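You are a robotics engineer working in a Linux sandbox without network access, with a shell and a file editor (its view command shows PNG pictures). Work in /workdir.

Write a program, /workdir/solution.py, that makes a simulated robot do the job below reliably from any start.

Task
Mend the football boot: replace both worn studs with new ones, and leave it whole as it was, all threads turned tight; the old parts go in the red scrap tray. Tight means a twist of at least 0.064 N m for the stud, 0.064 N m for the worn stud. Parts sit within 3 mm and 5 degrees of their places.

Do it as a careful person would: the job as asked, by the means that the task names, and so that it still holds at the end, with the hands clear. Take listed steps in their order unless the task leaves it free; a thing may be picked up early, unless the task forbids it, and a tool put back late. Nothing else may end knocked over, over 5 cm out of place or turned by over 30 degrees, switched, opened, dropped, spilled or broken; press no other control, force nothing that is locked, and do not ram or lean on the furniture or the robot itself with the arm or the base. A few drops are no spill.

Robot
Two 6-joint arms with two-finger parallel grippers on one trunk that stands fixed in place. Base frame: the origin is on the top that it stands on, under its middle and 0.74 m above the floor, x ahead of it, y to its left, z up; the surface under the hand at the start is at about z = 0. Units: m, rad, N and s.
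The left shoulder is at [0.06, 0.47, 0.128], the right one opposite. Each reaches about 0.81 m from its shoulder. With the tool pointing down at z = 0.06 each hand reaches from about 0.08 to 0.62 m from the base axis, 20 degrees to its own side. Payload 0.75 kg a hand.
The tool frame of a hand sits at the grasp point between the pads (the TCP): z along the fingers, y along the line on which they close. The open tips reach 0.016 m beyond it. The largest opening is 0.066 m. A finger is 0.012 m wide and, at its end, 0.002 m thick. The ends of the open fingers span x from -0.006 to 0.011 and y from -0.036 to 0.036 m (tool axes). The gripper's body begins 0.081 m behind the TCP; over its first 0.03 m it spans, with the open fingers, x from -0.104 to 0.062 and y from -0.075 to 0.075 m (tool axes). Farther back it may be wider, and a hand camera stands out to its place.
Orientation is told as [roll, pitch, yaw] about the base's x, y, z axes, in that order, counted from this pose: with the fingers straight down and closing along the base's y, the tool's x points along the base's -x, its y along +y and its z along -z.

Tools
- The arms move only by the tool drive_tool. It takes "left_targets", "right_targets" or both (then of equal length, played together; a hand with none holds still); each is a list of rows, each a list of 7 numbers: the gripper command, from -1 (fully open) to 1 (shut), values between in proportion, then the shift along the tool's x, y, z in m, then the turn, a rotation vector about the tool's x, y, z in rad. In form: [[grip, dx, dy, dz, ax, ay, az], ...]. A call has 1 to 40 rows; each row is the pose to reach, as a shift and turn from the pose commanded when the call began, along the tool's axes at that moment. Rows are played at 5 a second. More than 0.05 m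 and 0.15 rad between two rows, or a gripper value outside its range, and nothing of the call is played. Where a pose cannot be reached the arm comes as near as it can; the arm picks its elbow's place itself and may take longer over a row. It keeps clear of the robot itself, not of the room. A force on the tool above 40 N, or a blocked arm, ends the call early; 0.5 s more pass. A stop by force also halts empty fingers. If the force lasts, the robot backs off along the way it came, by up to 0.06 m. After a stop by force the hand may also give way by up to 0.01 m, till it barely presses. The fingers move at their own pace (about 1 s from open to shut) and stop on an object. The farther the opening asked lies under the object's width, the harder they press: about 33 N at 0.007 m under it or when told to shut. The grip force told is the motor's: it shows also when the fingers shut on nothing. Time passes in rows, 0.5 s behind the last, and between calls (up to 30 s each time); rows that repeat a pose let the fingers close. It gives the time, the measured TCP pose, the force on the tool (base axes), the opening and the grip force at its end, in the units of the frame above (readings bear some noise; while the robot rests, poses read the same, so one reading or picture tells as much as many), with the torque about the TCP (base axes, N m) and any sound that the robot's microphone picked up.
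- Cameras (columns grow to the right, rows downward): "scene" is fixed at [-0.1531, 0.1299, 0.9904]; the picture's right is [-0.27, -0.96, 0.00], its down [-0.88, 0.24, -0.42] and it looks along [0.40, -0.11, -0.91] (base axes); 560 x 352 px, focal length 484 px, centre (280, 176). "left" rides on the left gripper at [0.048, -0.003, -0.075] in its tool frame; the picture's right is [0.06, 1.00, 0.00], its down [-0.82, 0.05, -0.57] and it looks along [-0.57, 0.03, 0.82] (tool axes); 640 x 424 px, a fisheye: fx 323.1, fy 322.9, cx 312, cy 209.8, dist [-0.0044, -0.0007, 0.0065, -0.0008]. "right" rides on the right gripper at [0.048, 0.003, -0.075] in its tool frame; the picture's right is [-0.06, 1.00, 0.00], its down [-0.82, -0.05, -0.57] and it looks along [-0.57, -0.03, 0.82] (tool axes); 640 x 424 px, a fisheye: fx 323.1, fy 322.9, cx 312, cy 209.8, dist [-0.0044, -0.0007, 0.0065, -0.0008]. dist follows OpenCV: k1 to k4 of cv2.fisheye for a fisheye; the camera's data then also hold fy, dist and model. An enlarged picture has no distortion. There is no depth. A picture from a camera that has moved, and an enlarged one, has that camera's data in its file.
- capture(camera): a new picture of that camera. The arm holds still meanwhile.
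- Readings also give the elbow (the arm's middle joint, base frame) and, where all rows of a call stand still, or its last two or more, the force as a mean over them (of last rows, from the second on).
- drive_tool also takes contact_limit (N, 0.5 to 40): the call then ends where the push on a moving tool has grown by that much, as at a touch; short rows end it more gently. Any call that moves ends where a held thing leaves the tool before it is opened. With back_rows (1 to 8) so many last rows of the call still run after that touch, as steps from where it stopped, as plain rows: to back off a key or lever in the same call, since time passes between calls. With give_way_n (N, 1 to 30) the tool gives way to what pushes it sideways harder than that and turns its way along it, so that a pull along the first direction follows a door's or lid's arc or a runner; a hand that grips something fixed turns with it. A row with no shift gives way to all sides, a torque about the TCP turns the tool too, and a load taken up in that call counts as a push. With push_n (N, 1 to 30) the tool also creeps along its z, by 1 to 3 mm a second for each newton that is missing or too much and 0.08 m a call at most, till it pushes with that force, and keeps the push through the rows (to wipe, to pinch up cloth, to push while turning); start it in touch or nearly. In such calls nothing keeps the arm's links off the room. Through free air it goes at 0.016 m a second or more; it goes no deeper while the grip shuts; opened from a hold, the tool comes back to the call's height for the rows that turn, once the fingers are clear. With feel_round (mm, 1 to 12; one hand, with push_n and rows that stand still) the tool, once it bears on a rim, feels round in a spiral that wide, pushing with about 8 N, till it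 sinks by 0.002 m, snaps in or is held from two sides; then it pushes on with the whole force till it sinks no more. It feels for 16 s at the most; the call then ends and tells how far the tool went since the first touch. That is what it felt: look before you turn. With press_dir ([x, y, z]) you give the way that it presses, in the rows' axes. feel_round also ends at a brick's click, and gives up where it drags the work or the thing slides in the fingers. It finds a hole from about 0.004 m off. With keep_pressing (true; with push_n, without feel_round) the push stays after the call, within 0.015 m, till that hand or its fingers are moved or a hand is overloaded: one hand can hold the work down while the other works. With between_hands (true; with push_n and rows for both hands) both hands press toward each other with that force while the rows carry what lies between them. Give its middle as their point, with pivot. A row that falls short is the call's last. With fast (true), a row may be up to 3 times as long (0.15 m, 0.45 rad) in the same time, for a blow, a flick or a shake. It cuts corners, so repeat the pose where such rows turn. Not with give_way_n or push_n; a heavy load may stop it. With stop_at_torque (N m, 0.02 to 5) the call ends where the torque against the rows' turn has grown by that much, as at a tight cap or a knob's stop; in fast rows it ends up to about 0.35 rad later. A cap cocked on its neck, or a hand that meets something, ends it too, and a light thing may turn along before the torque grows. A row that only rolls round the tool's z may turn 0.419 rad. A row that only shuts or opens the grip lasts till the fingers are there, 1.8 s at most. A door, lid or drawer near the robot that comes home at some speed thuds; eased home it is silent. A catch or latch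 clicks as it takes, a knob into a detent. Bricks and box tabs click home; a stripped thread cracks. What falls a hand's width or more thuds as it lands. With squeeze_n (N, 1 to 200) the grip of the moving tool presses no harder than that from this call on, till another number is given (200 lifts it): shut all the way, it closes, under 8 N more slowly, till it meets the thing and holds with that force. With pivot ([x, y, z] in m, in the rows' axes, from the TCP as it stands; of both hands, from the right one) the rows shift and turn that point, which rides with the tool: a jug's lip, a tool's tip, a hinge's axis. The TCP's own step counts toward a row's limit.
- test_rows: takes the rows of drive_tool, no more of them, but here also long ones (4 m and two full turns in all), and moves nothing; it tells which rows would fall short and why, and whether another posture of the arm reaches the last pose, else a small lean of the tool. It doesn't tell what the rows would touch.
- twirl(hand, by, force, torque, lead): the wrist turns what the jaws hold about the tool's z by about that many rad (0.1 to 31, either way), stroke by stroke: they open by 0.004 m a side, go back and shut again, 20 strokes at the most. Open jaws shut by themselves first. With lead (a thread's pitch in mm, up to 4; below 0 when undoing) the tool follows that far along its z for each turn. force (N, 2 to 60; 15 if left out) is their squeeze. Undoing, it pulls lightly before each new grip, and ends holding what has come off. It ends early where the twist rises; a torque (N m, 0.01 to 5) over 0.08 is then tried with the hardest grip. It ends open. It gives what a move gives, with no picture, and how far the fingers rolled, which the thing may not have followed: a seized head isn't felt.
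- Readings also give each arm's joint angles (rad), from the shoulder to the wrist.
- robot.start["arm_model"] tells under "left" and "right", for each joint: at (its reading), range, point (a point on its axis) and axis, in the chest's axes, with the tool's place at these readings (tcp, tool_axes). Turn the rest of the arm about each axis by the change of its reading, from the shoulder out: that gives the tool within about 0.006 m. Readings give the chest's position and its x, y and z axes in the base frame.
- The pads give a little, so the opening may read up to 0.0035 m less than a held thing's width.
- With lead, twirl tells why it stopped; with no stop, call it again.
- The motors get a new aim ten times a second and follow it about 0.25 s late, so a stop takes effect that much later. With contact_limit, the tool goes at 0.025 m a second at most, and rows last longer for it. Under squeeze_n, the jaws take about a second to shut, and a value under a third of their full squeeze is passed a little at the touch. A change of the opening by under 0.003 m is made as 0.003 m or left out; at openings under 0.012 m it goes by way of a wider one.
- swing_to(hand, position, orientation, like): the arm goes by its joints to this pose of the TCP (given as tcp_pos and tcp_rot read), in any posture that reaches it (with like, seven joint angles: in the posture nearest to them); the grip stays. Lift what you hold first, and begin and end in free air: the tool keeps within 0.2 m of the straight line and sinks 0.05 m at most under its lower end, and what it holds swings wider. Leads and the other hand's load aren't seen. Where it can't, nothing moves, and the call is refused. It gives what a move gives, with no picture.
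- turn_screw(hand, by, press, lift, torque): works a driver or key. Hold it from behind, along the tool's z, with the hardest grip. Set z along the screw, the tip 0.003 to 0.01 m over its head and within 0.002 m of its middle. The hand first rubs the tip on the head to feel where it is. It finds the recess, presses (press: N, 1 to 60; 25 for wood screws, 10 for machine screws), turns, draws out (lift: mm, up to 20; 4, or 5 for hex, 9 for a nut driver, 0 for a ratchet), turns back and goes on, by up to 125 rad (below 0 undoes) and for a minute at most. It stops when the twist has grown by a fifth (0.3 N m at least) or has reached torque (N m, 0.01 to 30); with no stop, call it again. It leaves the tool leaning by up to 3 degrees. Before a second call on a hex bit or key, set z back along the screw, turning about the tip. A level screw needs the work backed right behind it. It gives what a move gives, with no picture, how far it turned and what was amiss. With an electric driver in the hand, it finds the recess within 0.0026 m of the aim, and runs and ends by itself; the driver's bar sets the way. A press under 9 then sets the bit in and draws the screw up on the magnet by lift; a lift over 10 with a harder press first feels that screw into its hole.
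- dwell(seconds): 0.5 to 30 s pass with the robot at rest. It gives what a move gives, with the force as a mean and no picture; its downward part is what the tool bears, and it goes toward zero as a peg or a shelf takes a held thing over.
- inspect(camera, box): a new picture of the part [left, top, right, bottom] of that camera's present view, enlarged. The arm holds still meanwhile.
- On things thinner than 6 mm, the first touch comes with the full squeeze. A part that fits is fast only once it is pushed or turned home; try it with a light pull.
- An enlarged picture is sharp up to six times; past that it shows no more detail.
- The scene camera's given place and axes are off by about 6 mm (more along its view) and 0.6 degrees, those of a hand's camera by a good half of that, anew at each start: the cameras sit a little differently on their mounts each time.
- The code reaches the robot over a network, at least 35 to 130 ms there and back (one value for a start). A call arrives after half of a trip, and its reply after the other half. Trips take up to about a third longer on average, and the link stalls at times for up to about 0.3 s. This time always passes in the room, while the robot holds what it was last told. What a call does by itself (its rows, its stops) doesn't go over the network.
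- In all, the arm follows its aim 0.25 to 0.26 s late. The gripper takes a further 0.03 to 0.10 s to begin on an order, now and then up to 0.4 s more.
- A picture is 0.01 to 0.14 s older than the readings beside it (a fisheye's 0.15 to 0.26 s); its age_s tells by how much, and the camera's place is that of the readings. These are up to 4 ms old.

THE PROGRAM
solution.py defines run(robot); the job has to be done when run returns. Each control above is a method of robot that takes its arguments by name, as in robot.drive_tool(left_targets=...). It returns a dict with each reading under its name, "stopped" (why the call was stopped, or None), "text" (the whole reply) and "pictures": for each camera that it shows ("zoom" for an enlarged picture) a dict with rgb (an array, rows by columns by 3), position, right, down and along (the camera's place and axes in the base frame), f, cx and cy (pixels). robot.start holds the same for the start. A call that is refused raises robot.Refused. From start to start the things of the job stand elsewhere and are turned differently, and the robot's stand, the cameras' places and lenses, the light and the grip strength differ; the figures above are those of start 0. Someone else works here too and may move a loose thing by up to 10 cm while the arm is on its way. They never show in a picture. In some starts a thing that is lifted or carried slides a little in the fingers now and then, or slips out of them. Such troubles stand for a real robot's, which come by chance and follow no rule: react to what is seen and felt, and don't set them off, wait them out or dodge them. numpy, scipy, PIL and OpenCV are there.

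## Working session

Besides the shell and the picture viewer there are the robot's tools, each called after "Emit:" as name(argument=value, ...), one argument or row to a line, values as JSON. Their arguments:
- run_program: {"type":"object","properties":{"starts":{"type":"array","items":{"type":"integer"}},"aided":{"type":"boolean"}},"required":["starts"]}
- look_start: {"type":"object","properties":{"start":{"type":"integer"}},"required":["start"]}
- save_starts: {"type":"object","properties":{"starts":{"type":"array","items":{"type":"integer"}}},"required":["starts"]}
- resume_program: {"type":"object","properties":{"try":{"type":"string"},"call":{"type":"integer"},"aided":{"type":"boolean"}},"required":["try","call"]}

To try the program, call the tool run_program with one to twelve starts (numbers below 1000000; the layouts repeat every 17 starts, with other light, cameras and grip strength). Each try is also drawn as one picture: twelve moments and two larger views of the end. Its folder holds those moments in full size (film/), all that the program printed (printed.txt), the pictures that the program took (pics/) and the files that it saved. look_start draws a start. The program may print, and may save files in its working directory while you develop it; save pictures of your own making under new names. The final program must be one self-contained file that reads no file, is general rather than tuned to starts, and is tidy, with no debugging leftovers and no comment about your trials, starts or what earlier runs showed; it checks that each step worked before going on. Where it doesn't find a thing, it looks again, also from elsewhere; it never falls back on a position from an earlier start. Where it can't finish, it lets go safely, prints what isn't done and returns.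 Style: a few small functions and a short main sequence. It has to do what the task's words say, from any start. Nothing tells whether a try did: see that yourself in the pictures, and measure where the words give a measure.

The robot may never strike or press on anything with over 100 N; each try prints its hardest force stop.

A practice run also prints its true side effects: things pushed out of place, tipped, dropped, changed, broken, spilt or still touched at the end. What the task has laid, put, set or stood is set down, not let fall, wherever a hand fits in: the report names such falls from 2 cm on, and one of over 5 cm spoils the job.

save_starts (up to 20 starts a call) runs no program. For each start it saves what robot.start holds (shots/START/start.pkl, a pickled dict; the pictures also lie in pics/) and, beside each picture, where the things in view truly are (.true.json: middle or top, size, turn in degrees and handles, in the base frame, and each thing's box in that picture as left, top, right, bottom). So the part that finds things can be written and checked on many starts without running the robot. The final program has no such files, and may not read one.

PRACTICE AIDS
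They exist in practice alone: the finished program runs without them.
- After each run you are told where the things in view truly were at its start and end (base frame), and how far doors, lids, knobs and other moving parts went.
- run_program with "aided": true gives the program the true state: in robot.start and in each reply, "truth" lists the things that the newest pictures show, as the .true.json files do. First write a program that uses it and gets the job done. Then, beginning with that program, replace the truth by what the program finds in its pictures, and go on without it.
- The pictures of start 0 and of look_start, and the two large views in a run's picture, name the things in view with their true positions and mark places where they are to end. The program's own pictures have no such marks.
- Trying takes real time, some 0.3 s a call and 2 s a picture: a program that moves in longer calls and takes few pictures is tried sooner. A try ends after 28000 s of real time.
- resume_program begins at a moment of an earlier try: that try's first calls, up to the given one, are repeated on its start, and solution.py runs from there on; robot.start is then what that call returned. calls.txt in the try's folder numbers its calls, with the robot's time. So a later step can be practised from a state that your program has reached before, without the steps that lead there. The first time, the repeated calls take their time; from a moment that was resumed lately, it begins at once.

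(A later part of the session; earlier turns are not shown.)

Emit:
run_program(
  starts=[3,6,8,9,11,13,14,15,16,19,24,27],
  aided=true,
)

```text
start 3: the program ran to its end; ended at 1331 s after 906 calls; force stops 0; side effects: none; picture: runs/023_start3/film.png
truly, at the start (base frame, m): football boot middle [0.295, 0.046, 0.074], turned -122.0 degrees; stud middle [0.259, -0.189, 0.037], turned -96.0 degrees; stud middle [0.26, -0.051, 0.154], turned -122.0 degrees; stud middle [0.279, 0.074, 0.154], turned -122.0 degrees; stud middle [0.254, -0.239, 0.037], turned -96.0 degrees; stud middle [0.306, 0.115, 0.154], turned -122.0 degrees; stud middle [0.352, 0.087, 0.154], turned -122.0 degrees; worn stud middle [0.224, -0.029, 0.152], turned -122.0 degrees; worn stud middle [0.326, 0.044, 0.152], turned -122.0 degrees; red scrap tray top [0.262, 0.335, 0.004], turned -85.0 degrees; stud block middle [0.257, -0.214, 0.015], turned -96.0 degrees; red scrap tray middle [0.262, 0.335, 0.013], turned -85.0 degrees
truly, at the end (base frame, m): football boot middle [0.295, 0.046, 0.074], turned -121.0 degrees; stud middle [0.224, -0.029, 0.154], turned 12.0 degrees; stud middle [0.26, -0.051, 0.154], turned -121.0 degrees; stud middle [0.279, 0.074, 0.154], turned -121.0 degrees; stud middle [0.326, 0.045, 0.154], turned -79.0 degrees; stud middle [0.306, 0.115, 0.154], turned -121.0 degrees; stud middle [0.352, 0.087, 0.154], turned -121.0 degrees; worn stud middle [0.255, 0.318, 0.013], turned 166.0 degrees; worn stud middle [0.261, 0.356, 0.013], turned 159.0 degrees; red scrap tray top [0.262, 0.335, 0.004], turned -85.0 degrees; red scrap tray middle [0.262, 0.335, 0.013], turned -85.0 degrees; stud block middle [0.256, -0.215, 0.015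], turned -96.0 degrees
real 2006 s

start 6: the program ran to its end; ended at 1423 s after 931 calls; force stops 0; side effects: none; picture: runs/023_start6/film.png
truly, at the start (base frame, m): football boot middle [0.194, -0.007, 0.074], turned -91.0 degrees; stud middle [0.297, -0.228, 0.037], turned -65.0 degrees; stud middle [0.213, -0.109, 0.154], turned -91.0 degrees; stud middle [0.167, 0.008, 0.154], turned -91.0 degrees; stud middle [0.319, -0.273, 0.037], turned -65.0 degrees; stud middle [0.17, 0.058, 0.154], turned -91.0 degrees; stud middle [0.224, 0.057, 0.154], turned -91.0 degrees; worn stud middle [0.171, -0.108, 0.152], turned -91.0 degrees; worn stud middle [0.223, 0.007, 0.152], turned -91.0 degrees; red scrap tray top [0.302, 0.232, 0.004], turned -71.0 degrees; stud block middle [0.308, -0.251, 0.015], turned -65.0 degrees; red scrap tray middle [0.302, 0.232, 0.013], turned -71.0 degrees
truly, at the end (base frame, m): football boot middle [0.196, -0.006, 0.074], turned -91.0 degrees; stud middle [0.224, 0.008, 0.154], turned -20.0 degrees; stud middle [0.214, -0.108, 0.154], turned -91.0 degrees; stud middle [0.168, 0.009, 0.154], turned -91.0 degrees; stud middle [0.172, -0.107, 0.154], turned 15.0 degrees; stud middle [0.171, 0.059, 0.154], turned -91.0 degrees; stud middle [0.225, 0.058, 0.154], turned -91.0 degrees; worn stud middle [0.309, 0.208, 0.013], turned -158.0 degrees; worn stud middle [0.296, 0.245, 0.013], turned 142.0 degrees; red scrap tray top [0.302, 0.232, 0.004], turned -71.0 degrees; stud block middle [0.308, -0.252, 0.015], turned -65.0 degrees; red scrap tray middle [0.302, 0.232, 0.013], turned -71.0 degrees
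real 2160 s

start 8: the program ran to its end; ended at 1372 s after 908 calls; force stops 0; side effects: none; picture: runs/023_start8/film.png
truly, at the start (base frame, m): football boot middle [0.24, 0.055, 0.074], turned -136.0 degrees; stud middle [0.313, -0.195, 0.037], turned -75.0 degrees; stud middle [0.181, -0.03, 0.154], turned -136.0 degrees; stud middle [0.231, 0.085, 0.154], turned -136.0 degrees; stud middle [0.326, -0.244, 0.037], turned -75.0 degrees; stud middle [0.269, 0.118, 0.154], turned -136.0 degrees; stud middle [0.306, 0.079, 0.154], turned -136.0 degrees; worn stud middle [0.152, 0.0, 0.152], turned -136.0 degrees; worn stud middle [0.27, 0.045, 0.152], turned -136.0 degrees; red scrap tray top [0.318, 0.338, 0.004], turned -102.0 degrees; red scrap tray middle [0.318, 0.338, 0.013], turned -102.0 degrees; stud block middle [0.319, -0.22, 0.015], turned -75.0 degrees
truly, at the end (base frame, m): football boot middle [0.239, 0.055, 0.074], turned -137.0 degrees; stud middle [0.151, 0.001, 0.154], turned 20.0 degrees; stud middle [0.18, -0.03, 0.154], turned -137.0 degrees; stud middle [0.231, 0.086, 0.154], turned -137.0 degrees; stud middle [0.269, 0.045, 0.154], turned -20.0 degrees; stud middle [0.269, 0.118, 0.154], turned -137.0 degrees; stud middle [0.306, 0.079, 0.154], turned -137.0 degrees; worn stud middle [0.318, 0.32, 0.014], turned 18.0 degrees; worn stud middle [0.325, 0.355, 0.013], turned 167.0 degrees; red scrap tray top [0.318, 0.338, 0.004], turned -102.0 degrees; red scrap tray middle [0.318, 0.338, 0.013], turned -102.0 degrees; stud block middle [0.319, -0.221, 0.015], turned -75.0 degrees
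real 2093 s

start 9: the program ran to its end; ended at 1596 s after 1111 calls; force stops 0; side effects: none; picture: runs/023_start9/film.png
truly, at the start (base frame, m): football boot middle [0.258, -0.016, 0.074], turned -90.0 degrees; stud middle [0.207, -0.206, 0.037], turned -88.0 degrees; stud middle [0.279, -0.117, 0.154], turned -90.0 degrees; stud middle [0.23, -0.001, 0.154], turned -90.0 degrees; stud middle [0.208, -0.256, 0.037], turned -88.0 degrees; stud middle [0.233, 0.049, 0.154], turned -90.0 degrees; stud middle [0.287, 0.049, 0.154], turned -90.0 degrees; worn stud middle [0.237, -0.117, 0.152], turned -90.0 degrees; worn stud middle [0.286, -0.001, 0.152], turned -90.0 degrees; red scrap tray top [0.189, 0.221, 0.004], turned -104.0 degrees; stud block middle [0.207, -0.231, 0.015], turned -88.0 degrees; red scrap tray middle [0.189, 0.221, 0.013], turned -104.0 degrees
truly, at the end (base frame, m): football boot middle [0.256, -0.016, 0.074], turned -91.0 degrees; stud middle [0.233, -0.117, 0.154], turned -78.0 degrees; stud middle [0.275, -0.118, 0.154], turned -91.0 degrees; stud middle [0.228, -0.001, 0.154], turned -91.0 degrees; stud middle [0.284, -0.002, 0.154], turned -18.0 degrees; stud middle [0.232, 0.049, 0.154], turned -91.0 degrees; stud middle [0.286, 0.048, 0.154], turned -91.0 degrees; worn stud middle [0.19, 0.2, 0.013], turned -159.0 degrees; worn stud middle [0.194, 0.242, 0.013], turned -39.0 degrees; red scrap tray top [0.189, 0.221, 0.004], turned -104.0 degrees; stud block middle [0.205, -0.234, 0.015], turned -88.0 degrees; red scrap tray middle [0.189, 0.221, 0.013], turned -104.0 degrees
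real 2287 s
[321 #228] ?? TROUBLE ('the left hand was stopped on its way',) f[257 -15  74]-91/0 s[ 207
[357 #250] ?? TROUBLE ("the stud doesn't show clearly",) f[257 -15  74]-91/0 s[ 207 -206

start 11: the program ran to its end; ended at 1408 s after 925 calls; force stops 0; side effects: none; picture: runs/023_start11/film.png
truly, at the start (base frame, m): football boot middle [0.236, -0.015, 0.074], turned -90.0 degrees; stud middle [0.104, -0.156, 0.037], turned -86.0 degrees; stud middle [0.258, -0.116, 0.154], turned -90.0 degrees; stud middle [0.208, 0.0, 0.154], turned -90.0 degrees; stud middle [0.107, -0.206, 0.037], turned -86.0 degrees; stud middle [0.209, 0.05, 0.154], turned -90.0 degrees; stud middle [0.263, 0.05, 0.154], turned -90.0 degrees; worn stud middle [0.216, -0.116, 0.152], turned -90.0 degrees; worn stud middle [0.264, 0.0, 0.152], turned -90.0 degrees; red scrap tray top [0.1, 0.224, 0.004], turned -92.0 degrees; stud block middle [0.106, -0.181, 0.015], turned -86.0 degrees; red scrap tray middle [0.1, 0.224, 0.013], turned -92.0 degrees
truly, at the end (base frame, m): football boot middle [0.236, -0.015, 0.074], turned -90.0 degrees; stud middle [0.215, -0.116, 0.154], turned -77.0 degrees; stud middle [0.257, -0.116, 0.154], turned -90.0 degrees; stud middle [0.208, 0.0, 0.154], turned -90.0 degrees; stud middle [0.264, 0.0, 0.154], turned -134.0 degrees; stud middle [0.21, 0.05, 0.154], turned -90.0 degrees; stud middle [0.264, 0.05, 0.154], turned -90.0 degrees; worn stud middle [0.105, 0.197, 0.013], turned 153.0 degrees; worn stud middle [0.102, 0.244, 0.013], turned -25.0 degrees; red scrap tray top [0.1, 0.224, 0.004], turned -92.0 degrees; red scrap tray middle [0.1, 0.224, 0.013], turned -92.0 degrees; stud block middle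 [0.105, -0.182, 0.015], turned -86.0 degrees
real 2114 s

start 13: the program ran to its end; ended at 1421 s after 955 calls; force stops 0; side effects: none; picture: runs/023_start13/film.png
truly, at the start (base frame, m): football boot middle [0.242, 0.011, 0.074], turned -107.0 degrees; stud middle [0.125, -0.214, 0.037], turned -76.0 degrees; stud middle [0.232, -0.092, 0.154], turned -107.0 degrees; stud middle [0.219, 0.033, 0.154], turned -107.0 degrees; stud middle [0.137, -0.263, 0.037], turned -76.0 degrees; stud middle [0.236, 0.081, 0.154], turned -107.0 degrees; stud middle [0.288, 0.065, 0.154], turned -107.0 degrees; worn stud middle [0.192, -0.079, 0.152], turned -107.0 degrees; worn stud middle [0.273, 0.017, 0.152], turned -107.0 degrees; red scrap tray top [0.109, 0.282, 0.004], turned -108.0 degrees; stud block middle [0.131, -0.239, 0.015], turned -76.0 degrees; red scrap tray middle [0.109, 0.282, 0.013], turned -108.0 degrees
truly, at the end (base frame, m): football boot middle [0.242, 0.01, 0.074], turned -107.0 degrees; stud middle [0.192, -0.08, 0.154], turned -64.0 degrees; stud middle [0.232, -0.093, 0.154], turned -107.0 degrees; stud middle [0.219, 0.032, 0.154], turned -107.0 degrees; stud middle [0.273, 0.016, 0.154], turned -4.0 degrees; stud middle [0.236, 0.08, 0.154], turned -107.0 degrees; stud middle [0.288, 0.064, 0.154], turned -107.0 degrees; worn stud middle [0.108, 0.269, 0.013], turned 96.0 degrees; worn stud middle [0.117, 0.305, 0.013], turned -142.0 degrees; red scrap tray top [0.109, 0.282, 0.004], turned -108.0 degrees; red scrap tray middle [0.109, 0.282, 0.013], turned -108.0 degrees; stud block middle [0.129, -0.242, 0.015], turned -77.0 degrees
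real 2127 s

start 14: the program ran to its end; ended at 1553 s after 1057 calls; force stops 0; side effects: none; picture: runs/023_start14/film.png
truly, at the start (base frame, m): football boot middle [0.263, 0.032, 0.074], turned -141.0 degrees; stud middle [0.19, -0.166, 0.037], turned -106.0 degrees; stud middle [0.198, -0.048, 0.154], turned -141.0 degrees; stud middle [0.256, 0.063, 0.154], turned -141.0 degrees; stud middle [0.176, -0.214, 0.037], turned -106.0 degrees; stud middle [0.296, 0.094, 0.154], turned -141.0 degrees; stud middle [0.331, 0.052, 0.154], turned -141.0 degrees; worn stud middle [0.171, -0.016, 0.152], turned -141.0 degrees; worn stud middle [0.292, 0.02, 0.152], turned -141.0 degrees; red scrap tray top [0.153, 0.25, 0.004], turned -106.0 degrees; stud block middle [0.183, -0.19, 0.015], turned -106.0 degrees; red scrap tray middle [0.153, 0.25, 0.013], turned -106.0 degrees
truly, at the end (base frame, m): football boot middle [0.263, 0.033, 0.074], turned -140.0 degrees; stud middle [0.171, -0.015, 0.154], turned -127.0 degrees; stud middle [0.198, -0.048, 0.154], turned -140.0 degrees; stud middle [0.256, 0.064, 0.154], turned -140.0 degrees; stud middle [0.311, 0.081, 0.15], turned -21.0 degrees; stud middle [0.296, 0.094, 0.154], turned -140.0 degrees; stud middle [0.331, 0.052, 0.154], turned -140.0 degrees; worn stud middle [0.15, 0.235, 0.013], turned -11.0 degrees; worn stud middle [0.16, 0.268, 0.013], turned -139.0 degrees; red scrap tray top [0.153, 0.25, 0.004], turned -106.0 degrees; red scrap tray middle [0.153, 0.25, 0.013], turned -106.0 degrees; stud block middle [0.182, -0.194, 0.015], turned -106.0 degrees
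Not done: screwing a new stud in tight (the fallen stud can't be seen)
Not done: leaving the boot whole (not every socket holds a good stud)
real 2131 s
[1189 #809] ?? TROUBLE ("the left hand didn't get hold of the stud",) f[263  33  74]-140/0
[1275 #864] ?? TROUBLE ("the fallen stud can't be seen",) f[263  33  74]-140/0 s[171 -15 1
[1352 #915] ?? TROUBLE ("the fallen stud can't be seen",) f[263  33  74]-140/0 s[171 -15 1
[1430 #966] ?? TROUBLE ("the fallen stud can't be seen",) f[263  33  74]-140/0 s[171 -15 1

start 15: the program ran to its end; ended at 1427 s after 953 calls; force stops 0; side effects: none; picture: runs/023_start15/film.png
truly, at the start (base frame, m): football boot middle [0.211, 0.016, 0.074], turned -99.0 degrees; stud middle [0.108, -0.195, 0.037], turned -115.0 degrees; stud middle [0.216, -0.087, 0.154], turned -99.0 degrees; stud middle [0.186, 0.036, 0.154], turned -99.0 degrees; stud middle [0.086, -0.24, 0.037], turned -115.0 degrees; stud middle [0.195, 0.085, 0.154], turned -99.0 degrees; stud middle [0.249, 0.076, 0.154], turned -99.0 degrees; worn stud middle [0.174, -0.08, 0.152], turned -99.0 degrees; worn stud middle [0.241, 0.027, 0.152], turned -99.0 degrees; red scrap tray top [0.09, 0.275, 0.004], turned -107.0 degrees; stud block middle [0.097, -0.217, 0.015], turned -115.0 degrees; red scrap tray middle [0.09, 0.275, 0.013], turned -107.0 degrees
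truly, at the end (base frame, m): football boot middle [0.211, 0.017, 0.074], turned -99.0 degrees; stud middle [0.241, 0.027, 0.154], turned -114.0 degrees; stud middle [0.216, -0.086, 0.154], turned -99.0 degrees; stud middle [0.186, 0.036, 0.154], turned -99.0 degrees; stud middle [0.174, -0.08, 0.154], turned -56.0 degrees; stud middle [0.196, 0.085, 0.154], turned -99.0 degrees; stud middle [0.249, 0.076, 0.154], turned -99.0 degrees; worn stud middle [0.082, 0.252, 0.013], turned -91.0 degrees; worn stud middle [0.091, 0.286, 0.013], turned 108.0 degrees; red scrap tray top [0.084, 0.274, 0.004], turned -108.0 degrees; red scrap tray middle [0.084, 0.274, 0.013], turned -108.0 degrees; stud block middle [0.097, -0.218, 0.015], turned -115.0 degrees
real 2126 s

start 16: the program ran to its end; ended at 1475 s after 1002 calls; force stops 0; side effects: none; picture: runs/023_start16/film.png
truly, at the start (base frame, m): football boot middle [0.371, 0.052, 0.074], turned -65.0 degrees; stud middle [0.288, -0.186, 0.037], turned -76.0 degrees; stud middle [0.432, -0.031, 0.154], turned -65.0 degrees; stud middle [0.339, 0.054, 0.154], turned -65.0 degrees; stud middle [0.3, -0.235, 0.037], turned -76.0 degrees; stud middle [0.32, 0.1, 0.154], turned -65.0 degrees; stud middle [0.369, 0.123, 0.154], turned -65.0 degrees; worn stud middle [0.394, -0.048, 0.152], turned -65.0 degrees; worn stud middle [0.39, 0.077, 0.152], turned -65.0 degrees; red scrap tray top [0.315, 0.336, 0.004], turned -110.0 degrees; stud block middle [0.294, -0.211, 0.015], turned -76.0 degrees; red scrap tray middle [0.315, 0.336, 0.013], turned -110.0 degrees
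truly, at the end (base frame, m): football boot middle [0.37, 0.049, 0.074], turned -66.0 degrees; stud middle [0.393, -0.052, 0.154], turned -37.0 degrees; stud middle [0.431, -0.035, 0.154], turned -66.0 degrees; stud middle [0.338, 0.051, 0.154], turned -66.0 degrees; stud middle [0.389, 0.074, 0.154], turned -85.0 degrees; stud middle [0.32, 0.097, 0.154], turned -66.0 degrees; stud middle [0.369, 0.12, 0.154], turned -66.0 degrees; worn stud middle [0.306, 0.323, 0.013], turned 98.0 degrees; worn stud middle [0.322, 0.356, 0.013], turned 99.0 degrees; red scrap tray top [0.315, 0.336, 0.004], turned -110.0 degrees; red scrap tray middle [0.315, 0.336, 0.013], turned -110.0 degrees; stud block middle [0.294, -0.212, 0.015], turned -75.0 degrees
real 2106 s
[1203 #824] ?? TROUBLE ('the right hand met something',) f[370  49  74]-66/0 s[392 -52 154

start 19: the program ran to its end; ended at 1402 s after 954 calls; force stops 0; side effects: none; picture: runs/023_start19/film.png
truly, at the start (base frame, m): football boot middle [0.206, -0.001, 0.074], turned -61.0 degrees; stud middle [0.244, -0.238, 0.037], turned -91.0 degrees; stud middle [0.273, -0.079, 0.154], turned -61.0 degrees; stud middle [0.174, -0.002, 0.154], turned -61.0 degrees; stud middle [0.244, -0.288, 0.037], turned -91.0 degrees; stud middle [0.151, 0.043, 0.154], turned -61.0 degrees; stud middle [0.198, 0.069, 0.154], turned -61.0 degrees; worn stud middle [0.237, -0.1, 0.152], turned -61.0 degrees; worn stud middle [0.223, 0.026, 0.152], turned -61.0 degrees; red scrap tray top [0.253, 0.235, 0.004], turned -100.0 degrees; stud block middle [0.244, -0.263, 0.015], turned -91.0 degrees; red scrap tray middle [0.253, 0.235, 0.013], turned -100.0 degrees
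truly, at the end (base frame, m): football boot middle [0.206, -0.001, 0.074], turned -61.0 degrees; stud middle [0.223, 0.026, 0.154], turned 16.0 degrees; stud middle [0.274, -0.079, 0.154], turned -61.0 degrees; stud middle [0.174, -0.002, 0.154], turned -61.0 degrees; stud middle [0.237, -0.099, 0.154], turned -17.0 degrees; stud middle [0.152, 0.043, 0.154], turned -61.0 degrees; stud middle [0.199, 0.069, 0.154], turned -61.0 degrees; worn stud middle [0.251, 0.219, 0.013], turned -155.0 degrees; worn stud middle [0.261, 0.258, 0.014], turned -38.0 degrees; red scrap tray top [0.253, 0.235, 0.004], turned -100.0 degrees; stud block middle [0.243, -0.265, 0.015], turned -91.0 degrees; red scrap tray middle [0.253, 0.235, 0.013], turned -100.0 degrees
real 2124 s
[1135 #779] ?? TROUBLE ("the stud doesn't show clearly",) f[206  -1  74]-61/0 s[223  26 15

start 24: the program ran to its end; ended at 1360 s after 944 calls; force stops 0; side effects: none; picture: runs/023_start24/film.png
truly, at the start (base frame, m): football boot middle [0.198, 0.079, 0.074], turned -48.0 degrees; stud middle [0.296, -0.151, 0.037], turned -79.0 degrees; stud middle [0.281, 0.018, 0.154], turned -48.0 degrees; stud middle [0.167, 0.071, 0.154], turned -48.0 degrees; stud middle [0.306, -0.2, 0.037], turned -79.0 degrees; stud middle [0.136, 0.11, 0.154], turned -48.0 degrees; stud middle [0.176, 0.146, 0.154], turned -48.0 degrees; worn stud middle [0.25, -0.01, 0.152], turned -48.0 degrees; worn stud middle [0.209, 0.109, 0.152], turned -48.0 degrees; red scrap tray top [0.334, 0.328, 0.004], turned -81.0 degrees; red scrap tray middle [0.334, 0.328, 0.013], turned -81.0 degrees; stud block middle [0.301, -0.175, 0.015], turned -79.0 degrees
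truly, at the end (base frame, m): football boot middle [0.199, 0.079, 0.074], turned -48.0 degrees; stud middle [0.251, -0.01, 0.154], turned -62.0 degrees; stud middle [0.282, 0.018, 0.154], turned -48.0 degrees; stud middle [0.168, 0.071, 0.154], turned -48.0 degrees; stud middle [0.21, 0.109, 0.154], turned -4.0 degrees; stud middle [0.136, 0.11, 0.154], turned -48.0 degrees; stud middle [0.177, 0.146, 0.154], turned -48.0 degrees; worn stud middle [0.343, 0.314, 0.014], turned 99.0 degrees; worn stud middle [0.34, 0.349, 0.014], turned 100.0 degrees; red scrap tray top [0.334, 0.328, 0.004], turned -81.0 degrees; red scrap tray middle [0.334, 0.328, 0.013], turned -81.0 degrees; stud block middle [0.3, -0.177, 0.015], turned -80.0 degrees
real 2046 s

start 27: the program ran to its end; ended at 1402 s after 942 calls; force stops 0; side effects: none; picture: runs/023_start27/film.png
truly, at the start (base frame, m): football boot middle [0.202, 0.068, 0.074], turned -69.0 degrees; stud middle [0.261, -0.181, 0.037], turned -105.0 degrees; stud middle [0.257, -0.019, 0.154], turned -69.0 degrees; stud middle [0.171, 0.073, 0.154], turned -69.0 degrees; stud middle [0.248, -0.23, 0.037], turned -105.0 degrees; stud middle [0.155, 0.12, 0.154], turned -69.0 degrees; stud middle [0.205, 0.139, 0.154], turned -69.0 degrees; worn stud middle [0.218, -0.034, 0.152], turned -69.0 degrees; worn stud middle [0.223, 0.092, 0.152], turned -69.0 degrees; red scrap tray top [0.291, 0.315, 0.004], turned -83.0 degrees; red scrap tray middle [0.291, 0.315, 0.013], turned -83.0 degrees; stud block middle [0.254, -0.205, 0.015], turned -105.0 degrees
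truly, at the end (base frame, m): football boot middle [0.201, 0.066, 0.074], turned -70.0 degrees; stud middle [0.223, 0.09, 0.154], turned -72.0 degrees; stud middle [0.256, -0.022, 0.154], turned -70.0 degrees; stud middle [0.17, 0.071, 0.154], turned -70.0 degrees; stud middle [0.216, -0.036, 0.154], turned -60.0 degrees; stud middle [0.155, 0.119, 0.154], turned -70.0 degrees; stud middle [0.206, 0.137, 0.154], turned -70.0 degrees; worn stud middle [0.302, 0.293, 0.013], turned 90.0 degrees; worn stud middle [0.299, 0.331, 0.013], turned -141.0 degrees; red scrap tray top [0.291, 0.315, 0.004], turned -83.0 degrees; red scrap tray middle [0.291, 0.315, 0.013], turned -83.0 degrees; stud block middle [0.253, -0.206, 0.015], turned -106.0 degrees
real 2143 s
```

```bash
cd /workdir; cp -r src dev/src_023; n=$(grep -n "TROUBLE" runs/023_start14/log.txt | head -1 | cut -d: -f1); sed -n "$((n-52)),$((n+14))p" runs/023_start14/log.txt | cut -c1-235
```

```text
[1022 #695]    set down [162.8 259.6  26.5] ax[-4.9 18.8] yaw-75.0
[1022 #695] == done discard f[262  32  74]-141/0 s[171 -16 154]-127/0 s[198 -48 154]-141/0 s[256  64 154]-141/0 s[ 176 -216   37]-106/0 s[296  94 154]-141/0 s[330  52 154]-141/0 w[150 235  13]-11/33 w[160 268  13]-139/34 r[153 250  13]
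[1029 #700]    find_tray [155.9 248.4   0. ] ax[0. 0.] yaw74.7
[1029 #700]    in tray [([152.4, 233.6]), ([162.4, 267.6])]
[1039 #707]    level r n324 b6 slant[-2.9 -2.6] rise-4.4 -> [261.8  30.5] -142.9 | tool in it [ 43.6  11.5 283.9] ax[-4.5 -2.1] yaw93.8
[1039 #707]    sockets nn.nnn
[1039 #707] == begin fetch
[1044 #709]    find_block [ 192.7 -192.5    0. ] ax[0. 0.] yaw73.2
[1049 #713]    find_block [ 178.5 -187.9    0. ] ax[0. 0.] yaw69.4
[1049 #713]    spares [([ 169., -210.])]
[1050 #715]    loose [ 169.9 -211.4   29.8] ax[-0.5  0.1] yaw9.8 lean0 q0.63 moved[ 0.9 -1.4 -2.2] [('s', ([ 176., -216.,   37.]), -106.0, 0)]
[1063 #720]    settle 1 its err [-0.4 -1.   1.7] [0.  0.1 0.2] F[0.5, -0.4, 0.9] slack50.2 tilt20
[1064 #722]    loose [ 172.3 -214.8   30.5] ax[ 0.2 -0.2] yaw69.0 lean0 q0.93 moved[ 2.5 -3.4  0.7] [('s', ([ 176., -216.,   37.]), -106.0, 0)]
[1069 #723]    settle 1 its err [ 0.1 -0.6  0.7] [ 0.2 -0.3 -0. ] F[0.6, -0.1, 0.6] slack39.6 tilt20
[1070 #725]    loose [ 173.5 -214.2   30.3] ax[ 0. -0.] yaw68.7 lean0 q0.97 moved[ 1.2  0.6 -0.2] [('s', ([ 176., -216.,   37.]), -106.0, 0)]
[1074 #727]    settle 2 its err [0.7 0.2 0.8] [ 0.7 -0.5  0.1] F[0.2, -1.8, -0.5] slack27.3 tilt20
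[1075 #729]    loose [ 173.5 -214.1   30.3] ax[-0.2  0. ] yaw68.6 lean0 q0.94 moved[-0.1  0.2 -0.1] [('s', ([ 176., -216.,   37.]), -106.0, 0)]
[1081 #733]    settle 4 its err [ 0.  -0.1 -0.3] [-0.3  0.2  0.1] F[0.0, -0.4, 1.3] slack24.2 tilt20
[1083 #734]    shut 12.0 [0.3, -0.8, 2.9]
[1084 #735]    picked, lifted [ 0.7 -0.4 12.2] op 12.0
[1084 #735] == done fetch f[262  32  74]-141/0 s[171 -16 154]-127/0 s[198 -48 154]-141/0 s[256  64 154]-141/0 s[ 176 -216   49]-107/1 s[296  94 154]-141/0 s[330  52 154]-141/0 w[150 235  13]-11/33 w[160 268  13]-139/34 s[ 182 -194   15
[1084 #735] == begin insert
[1091 #739]    level r n329 b6 slant[-2.7 -2.6] rise-4.8 -> [261.9  30.7] -142.7 | tool in it [ 41.1   9.5 296.4] ax[-5.5 -3.3] yaw89.7
[1091 #739]    sockets nn.nnn
[1093 #741]    held [ 5.1  0.  21.9] ax[-20.   -0.2] yaw0.2 op12.0 q0.85 in boot [ 39.    3.  275.1] ax[ 5.3 23.2] yaw89.5 [('s', ([236.,   3., 280.]), 131.0, 25)]
[1103 #745]    level r n109 b3 slant[-2.7 -3.3] rise-6.1 -> [260.2  34.5] -143.9 | tool in it [-12.2  33.8 207.7] ax[-17.6  -9.9] yaw-148.9
[1104 #747]    held [ 6.1  0.  21.5] ax[-19.9  -0.1] yaw0.2 op12.0 q0.87 in boot [-13.8  33.2 185.5] ax[ 0.6 -0.3] yaw-149.0 [('s', ([294.,  16., 192.]), -110.0, 1)]
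[1111 #751]    settle 4 its err [ 0.1 -0.  -0.5] [ 0.4 -0.3 -0. ] F[-1.5, -3.2, -1.9] slack65.5 tilt20
[1112 #753]    level r n105 b3 slant[-2.6 -3.3] rise-5.8 -> [260.2  34.4] -144.0 | tool in it [-13.7  28.6 190.3] ax[-16.9  -9.8] yaw-149.7
[1115 #755]    settle 2 its err [-0.3  0.5  1.2] [ 0.8 -0.1  0.1] F[-0.4, 0.5, 0.5] slack69.6 tilt20
[1116 #757]    level r n80 b2 slant[-2.6 -3.3] rise-6.0 -> [260.2  34.5] -144.1 | tool in it [-13.4  29.4 179.7] ax[-16.7  -9.4] yaw-149.9
[1117 #759]    held [ 6.3 -0.1 21.7] ax[-19.9  -0.2] yaw0.2 op12.0 q0.88 in boot [-14.8  28.9 156.9] ax[-0.6 -0.5] yaw-150.1 [('s', ([292.,  20., 163.]), -111.0, 1)]
[1124 #764]    settle 5 its err [ 0.1 -0.5 -0.9] [ 0.5 -0.5  0.2] F[-0.3, -0.8, -0.6] slack69.9 tilt20
[1125 #765]    lower 1 its err [-0.3 -0.8 -0.9] F[-0.5, -1.2, 7.5]
[1126 #767]    level r n77 b2 slant[-2.6 -3.2] rise-6.1 -> [260.3  34.9] -144.1 | tool in it [-14.1  28.3 175.2] ax[-16.8  -9.8] yaw-150.0
[1128 #769]    held [ 6.6 -0.2 21.7] ax[-19.1  -0.1] yaw-0.3 op12.0 q0.90 in boot [-15.2  27.9 152.6] ax[0.4 0.4] yaw-149.6 [('s', ([292.,  21., 159.]), -110.0, 0)]
[1131 #770]    released at [288.3  20.2 175.2] ax[ 7.9 17.9] yaw65.9 F[-1.5, -1.4, 6.7] stud lean 1
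[1134 #772]    withdrew [-0.5  0.  32.3]
[1134 #772] == done insert f[262  33  74]-140/0 s[171 -15 154]-127/0 s[198 -48 154]-140/0 s[256  64 154]-140/0 s[292  21 159]-110/0 s[296  94 154]-140/0 s[330  53 154]-140/0 w[150 235  13]-11/33 w[160 268  13]-139/34 s[ 182 -194   15]-
[1134 #772] == begin tighten
[1143 #777]    level l n313 b6 slant[0.2 1. ] rise-1.6 -> [261.8  32. ] -138.8 | tool in it [ 30.5 -12.2 286.4] ax[-0.9  2.4] yaw84.5
[1143 #777]    sockets nnnnnn
[1149 #782]    level l n210 b5 slant[-0.3  1. ] rise-1.3 -> [262.7  29.7] -139.1 | tool in it [-17.1  28.5 201.5] ax[ 0.1 -0.9] yaw120.3
[1151 #784]    seated h4.9 off[0. 0.] spin90.3 q0.80 raw [-0.2  0.1  0.3] ax[-0.3  0.1] yaw0.0 [('s', ([292.,  21., 159.]), -110.0, 0)]
[1157 #787]    level l n157 b4 slant[0.2 1.2] rise-1.8 -> [262.7  30.3] -139.2 | tool in it [-13.1  28.2 192.1] ax[-0.1 -0.8] yaw150.6
[1158 #789]    seated h4.9 off[0. 0.] spin150.4 q0.87 raw [ 0.1  0.2 -0.2] ax[-0.1 -0.1] yaw0.0 [('s', ([292.,  21., 159.]), -110.0, 0)]
[1165 #792]    settle 3 its err [-0.4  0.4  0. ] [-0.6 -0.2  0.1] F[0.9, -2.0, 0.1] slack26.5 tilt0
[1166 #794]    level l n161 b4 slant[0.2 1.2] rise-1.5 -> [262.9  30.5] -139.2 | tool in it [-14.6  28.7 191.8] ax[-0.2 -0.5] yaw150.3
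[1170 #797]    settle 3 its err [-0.3  0.9 -1.1] [ 0.1  0.  -0.1] F[2.5, -3.9, 1.2] slack33.5 tilt0
[1171 #799]    level l n147 b4 slant[0.1 1.1] rise-1.6 -> [262.8  30.1] -139.3 | tool in it [-15.1  28.5 177.6] ax[0.1 0.1] yaw150.6
[1180 #804]    stroke 5 calls f12 op12.5/12.5 twist 0.05/-0.01 F[1.2, -1.5, -0.7]/[3.1, -3.8, 2.3] end err [ 0.1  0.7 -1.2] 
[1187 #808]    stroke 4 calls f12 op12.5/12.5 twist -0.02/-0.01 F[-0.5, 1.9, -1.4]/[0.8, -3.1, 0.8] end err [ 0.3 -0.2 -1.9] 
[1189 #809] ?? TROUBLE ("the left hand didn't get hold of the stud",) f[263  33  74]-140/0 s[171 -15 154]-127/0 s[198 -48 154]-140/0 s[256  64 154]-140/0 s[311  81 150]-21/104 s[296  94 154]-140/0 s[331  52 154]-140/0 w[150 235  13]-11
[1194 #813]    withdrew [-0.2  1.  38.7]
[1206 #820]    level r n312 b6 slant[-3.  -2.4] rise-3.5 -> [262.  31.] -142.9 | tool in it [ 43.9  12.4 278.4] ax[-5.6  1.4] yaw94.3
[1206 #820]    sockets nn.nnn
[1206 #820] == begin fetch
[1210 #822]    find_block [ 192.  -193.8    0. ] ax[0. 0.] yaw73.4
[1215 #826]    find_block [ 177.5 -190.1    0. ] ax[0. 0.] yaw69.4
[1215 #826]    spares []
[1219 #829]    fallen [] [('w', ([150., 235.,  13.]), -11.0, 33), ('w', ([160., 268.,  13.]), -139.0, 34)]
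[1223 #832]    fallen [] [('w', ([150., 235.,  13.]), -11.0, 33), ('w', ([160., 268.,  13.]), -139.0, 34)]
[1229 #836]    fallen [] [('w', ([150., 235.,  13.]), -11.0, 33), ('w', ([160., 268.,  13.]), -139.0, 34)]
[1236 #840]    fallen [] [('w', ([150., 235.,  13.]), -11.0, 33), ('w', ([160., 268.,  13.]), -139.0, 34)]
[1244 #844]    fallen [] [('w', ([150., 235.,  13.]), -11.0, 33), ('w', ([160., 268.,  13.]), -139.0, 34)]
[1250 #848]    fallen [] [('w', ([150., 235.,  13.]), -11.0, 33), ('w', ([160., 268.,  13.]), -139.0, 34)]
[1256 #852]    fallen [] [('w', ([150., 235.,  13.]), -11.0, 33), ('w', ([160., 268.,  13.]), -139.0, 34)]
```

```bash
cd /workdir && for s in 3 6 8 9 11 13 14 15 16 19 24 27; do echo "== $s"; grep "??\|? \|!!" runs/023_start$s/log.txt | grep -v "torque grew\|push on the\|touch" | cut -c1-170 | head -8; done
```

```text
== 3
[325 #227]    !! drive_tool stopped in row 10 (left hand): the force on the tool changed by as much as was asked; the  []
[326 #228]    !! drive_tool stopped in row 3 (left hand): the force on the tool changed by as much as was asked; the c []
[328 #229]    !! drive_tool stopped in row 3 (left hand): the force on the tool changed by as much as was asked; the c []
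[975 #669]    !! drive_tool stopped in row 9 (left hand): the force on the tool changed by as much as was asked; the c []
[976 #670]    !! drive_tool stopped in row 3 (left hand): the force on the tool changed by as much as was asked; the c []
[978 #671]    !! drive_tool stopped in row 3 (left hand): the force on the tool changed by as much as was asked; the c []
== 6
[350 #234]    !! drive_tool stopped in row 10 (left hand): the force on the tool changed by as much as was asked; the  []
[352 #235]    !! drive_tool stopped in row 4 (left hand): the force on the tool changed by as much as was asked; the c []
[353 #236]    !! drive_tool stopped in row 4 (left hand): the force on the tool changed by as much as was asked; the c []
[1034 #680]    !! drive_tool stopped in row 9 (left hand): the force on the tool changed by as much as was asked; the c []
[1035 #681]    !! drive_tool stopped in row 3 (left hand): the force on the tool changed by as much as was asked; the c []
[1036 #682]    !! drive_tool stopped in row 3 (left hand): the force on the tool changed by as much as was asked; the c []
== 8
[334 #227]    !! drive_tool stopped in row 11 (left hand): the force on the tool changed by as much as was asked; the  []
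[335 #228]    !! drive_tool stopped in row 3 (left hand): the force on the tool changed by as much as was asked; the c []
[453 #310] ?  stud fit failed, share 0.55 reach 0.0040 n17
[1012 #681]    !! drive_tool stopped in row 11 (left hand): the force on the tool changed by as much as was asked; the  []
[1014 #682]    !! drive_tool stopped in row 3 (left hand): the force on the tool changed by as much as was asked; the c []
== 9
[321 #228]    !! drive_tool stopped in row 3 (left hand): the held thing left the tool; the commanded pose is now the  ['stopped in row 3 (left hand): the held thing left
[321 #228] ?? TROUBLE ('the left hand was stopped on its way',) f[257 -15  74]-91/0 s[ 207 -206   37]-88/0 s[ 276 -117  154]-91/0 s[229   0 154]-91/0 s[ 208 -256   37]-88
[347 #246] ?  stud fit failed, share 0.29 reach 0.0025 n3
[351 #248] ?  stud fit failed, share 0.27 reach 0.0055 n3
[357 #250] ?  stud fit failed, share 0.30 reach 0.0085 n3
[357 #250] ?? TROUBLE ("the stud doesn't show clearly",) f[257 -15  74]-91/0 s[ 207 -206   37]-88/0 s[ 276 -117  154]-91/0 s[229   0 154]-91/0 s[ 208 -256   37]-88/0 s[23
[545 #384]    !! drive_tool stopped in row 12 (left hand): the force on the tool changed by as much as was asked; the  []
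[1223 #856]    !! drive_tool stopped in row 10 (left hand): the force on the tool changed by as much as was asked; the  []
== 11
[352 #238]    !! drive_tool stopped in row 11 (left hand): the force on the tool changed by as much as was asked; the  []
[353 #239]    !! drive_tool stopped in row 3 (left hand): the force on the tool changed by as much as was asked; the c []
[354 #240]    !! drive_tool stopped in row 3 (left hand): the force on the tool changed by as much as was asked; the c []
[1020 #679]    !! drive_tool stopped in row 9 (left hand): the force on the tool changed by as much as was asked; the c []
[1022 #680]    !! drive_tool stopped in row 4 (left hand): the force on the tool changed by as much as was asked; the c []
== 13
[340 #228]    !! drive_tool stopped in row 10 (left hand): the force on the tool changed by as much as was asked; the  []
[1038 #700]    !! drive_tool stopped in row 10 (left hand): the force on the tool changed by as much as was asked; the  []
[1040 #701]    !! drive_tool stopped in row 4 (left hand): the force on the tool changed by as much as was asked; the c []
== 14
[336 #235]    !! drive_tool stopped in row 9 (left hand): the force on the tool changed by as much as was asked; the c []
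[337 #236]    !! drive_tool stopped in row 4 (left hand): the force on the tool changed by as much as was asked; the c []
[1017 #691]    !! drive_tool stopped in row 9 (left hand): the force on the tool changed by as much as was asked; the c []
[1019 #692]    !! drive_tool stopped in row 4 (left hand): the force on the tool changed by as much as was asked; the c []
[1189 #809] ?? TROUBLE ("the left hand didn't get hold of the stud",) f[263  33  74]-140/0 s[171 -15 154]-127/0 s[198 -48 154]-140/0 s[256  64 154]-140/0 s[311  81 150]-2
[1275 #864] ?? TROUBLE ("the fallen stud can't be seen",) f[263  33  74]-140/0 s[171 -15 154]-127/0 s[198 -48 154]-140/0 s[256  64 154]-140/0 s[311  81 150]-21/104 s[296 
[1352 #915] ?? TROUBLE ("the fallen stud can't be seen",) f[263  33  74]-140/0 s[171 -15 154]-127/0 s[198 -48 154]-140/0 s[256  64 154]-140/0 s[311  81 150]-21/104 s[296 
[1430 #966] ?? TROUBLE ("the fallen stud can't be seen",) f[263  33  74]-140/0 s[171 -15 154]-127/0 s[198 -48 154]-140/0 s[256  64 154]-140/0 s[311  81 150]-21/104 s[296 
== 15
[362 #246]    !! drive_tool stopped in row 9 (left hand): the force on the tool changed by as much as was asked; the c []
[364 #247]    !! drive_tool stopped in row 3 (left hand): the force on the tool changed by as much as was asked; the c []
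[365 #248]    !! drive_tool stopped in row 3 (left hand): the force on the tool changed by as much as was asked; the c []
[1048 #711]    !! drive_tool stopped in row 8 (left hand): the force on the tool changed by as much as was asked; the c []
[1049 #712]    !! drive_tool stopped in row 4 (left hand): the force on the tool changed by as much as was asked; the c []
[1050 #713]    !! drive_tool stopped in row 4 (left hand): the force on the tool changed by as much as was asked; the c []
== 16
[368 #255]    !! drive_tool stopped in row 9 (left hand): the force on the tool changed by as much as was asked; the c []
[369 #256]    !! drive_tool stopped in row 3 (left hand): the force on the tool changed by as much as was asked; the c []
[1106 #767]    !! drive_tool stopped in row 10 (left hand): the force on the tool changed by as much as was asked; the  []
[1107 #768]    !! drive_tool stopped in row 4 (left hand): the force on the tool changed by as much as was asked; the c []
[1108 #769]    !! drive_tool stopped in row 4 (left hand): the force on the tool changed by as much as was asked; the c []
[1152 #796] ?  stud fit failed, share 0.21 reach 0.0110 n9
[1203 #824]    !! drive_tool stopped in row 4 (right hand): the held thing left the tool; the commanded pose is now the ['stopped in row 4 (right hand): the held thing le
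[1203 #824] ?? TROUBLE ('the right hand met something',) f[370  49  74]-66/0 s[392 -52 154]-37/0 s[431 -35 154]-66/0 s[338  51 154]-66/0 s[389  74 159]-129/0 s[320  97 15
== 19
[344 #236]    !! drive_tool stopped in row 10 (left hand): the force on the tool changed by as much as was asked; the  []
[345 #237]    !! drive_tool stopped in row 3 (left hand): the force on the tool changed by as much as was asked; the c []
[346 #238]    !! drive_tool stopped in row 4 (left hand): the force on the tool changed by as much as was asked; the c []
[1004 #685]    !! drive_tool stopped in row 8 (left hand): the force on the tool changed by as much as was asked; the c []
[1005 #686]    !! drive_tool stopped in row 3 (left hand): the force on the tool changed by as much as was asked; the c []
[1006 #687]    !! drive_tool stopped in row 3 (left hand): the force on the tool changed by as much as was asked; the c []
[1124 #771]    !! drive_tool stopped in row 2 (right hand): the held thing left the tool; the commanded pose is now the ['stopped in row 2 (right hand): the held thing le
[1126 #775] ?  stud fit failed, share 0.50 reach 0.0040 n17
== 24
[329 #237]    !! drive_tool stopped in row 9 (left hand): the force on the tool changed by as much as was asked; the c []
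[330 #238]    !! drive_tool stopped in row 3 (left hand): the force on the tool changed by as much as was asked; the c []
[331 #239]    !! drive_tool stopped in row 3 (left hand): the force on the tool changed by as much as was asked; the c []
[1002 #704]    !! drive_tool stopped in row 10 (left hand): the force on the tool changed by as much as was asked; the  []
[1003 #705]    !! drive_tool stopped in row 3 (left hand): the force on the tool changed by as much as was asked; the c []
[1004 #706]    !! drive_tool stopped in row 3 (left hand): the force on the tool changed by as much as was asked; the c []
== 27
[367 #255]    !! drive_tool stopped in row 10 (left hand): the force on the tool changed by as much as was asked; the  []
[368 #256]    !! drive_tool stopped in row 3 (left hand): the force on the tool changed by as much as was asked; the c []
[370 #257]    !! drive_tool stopped in row 3 (left hand): the force on the tool changed by as much as was asked; the c []
[1044 #709]    !! drive_tool stopped in row 11 (left hand): the force on the tool changed by as much as was asked; the  []
[1045 #710]    !! drive_tool stopped in row 2 (left hand): the force on the tool changed by as much as was asked; the c []
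```

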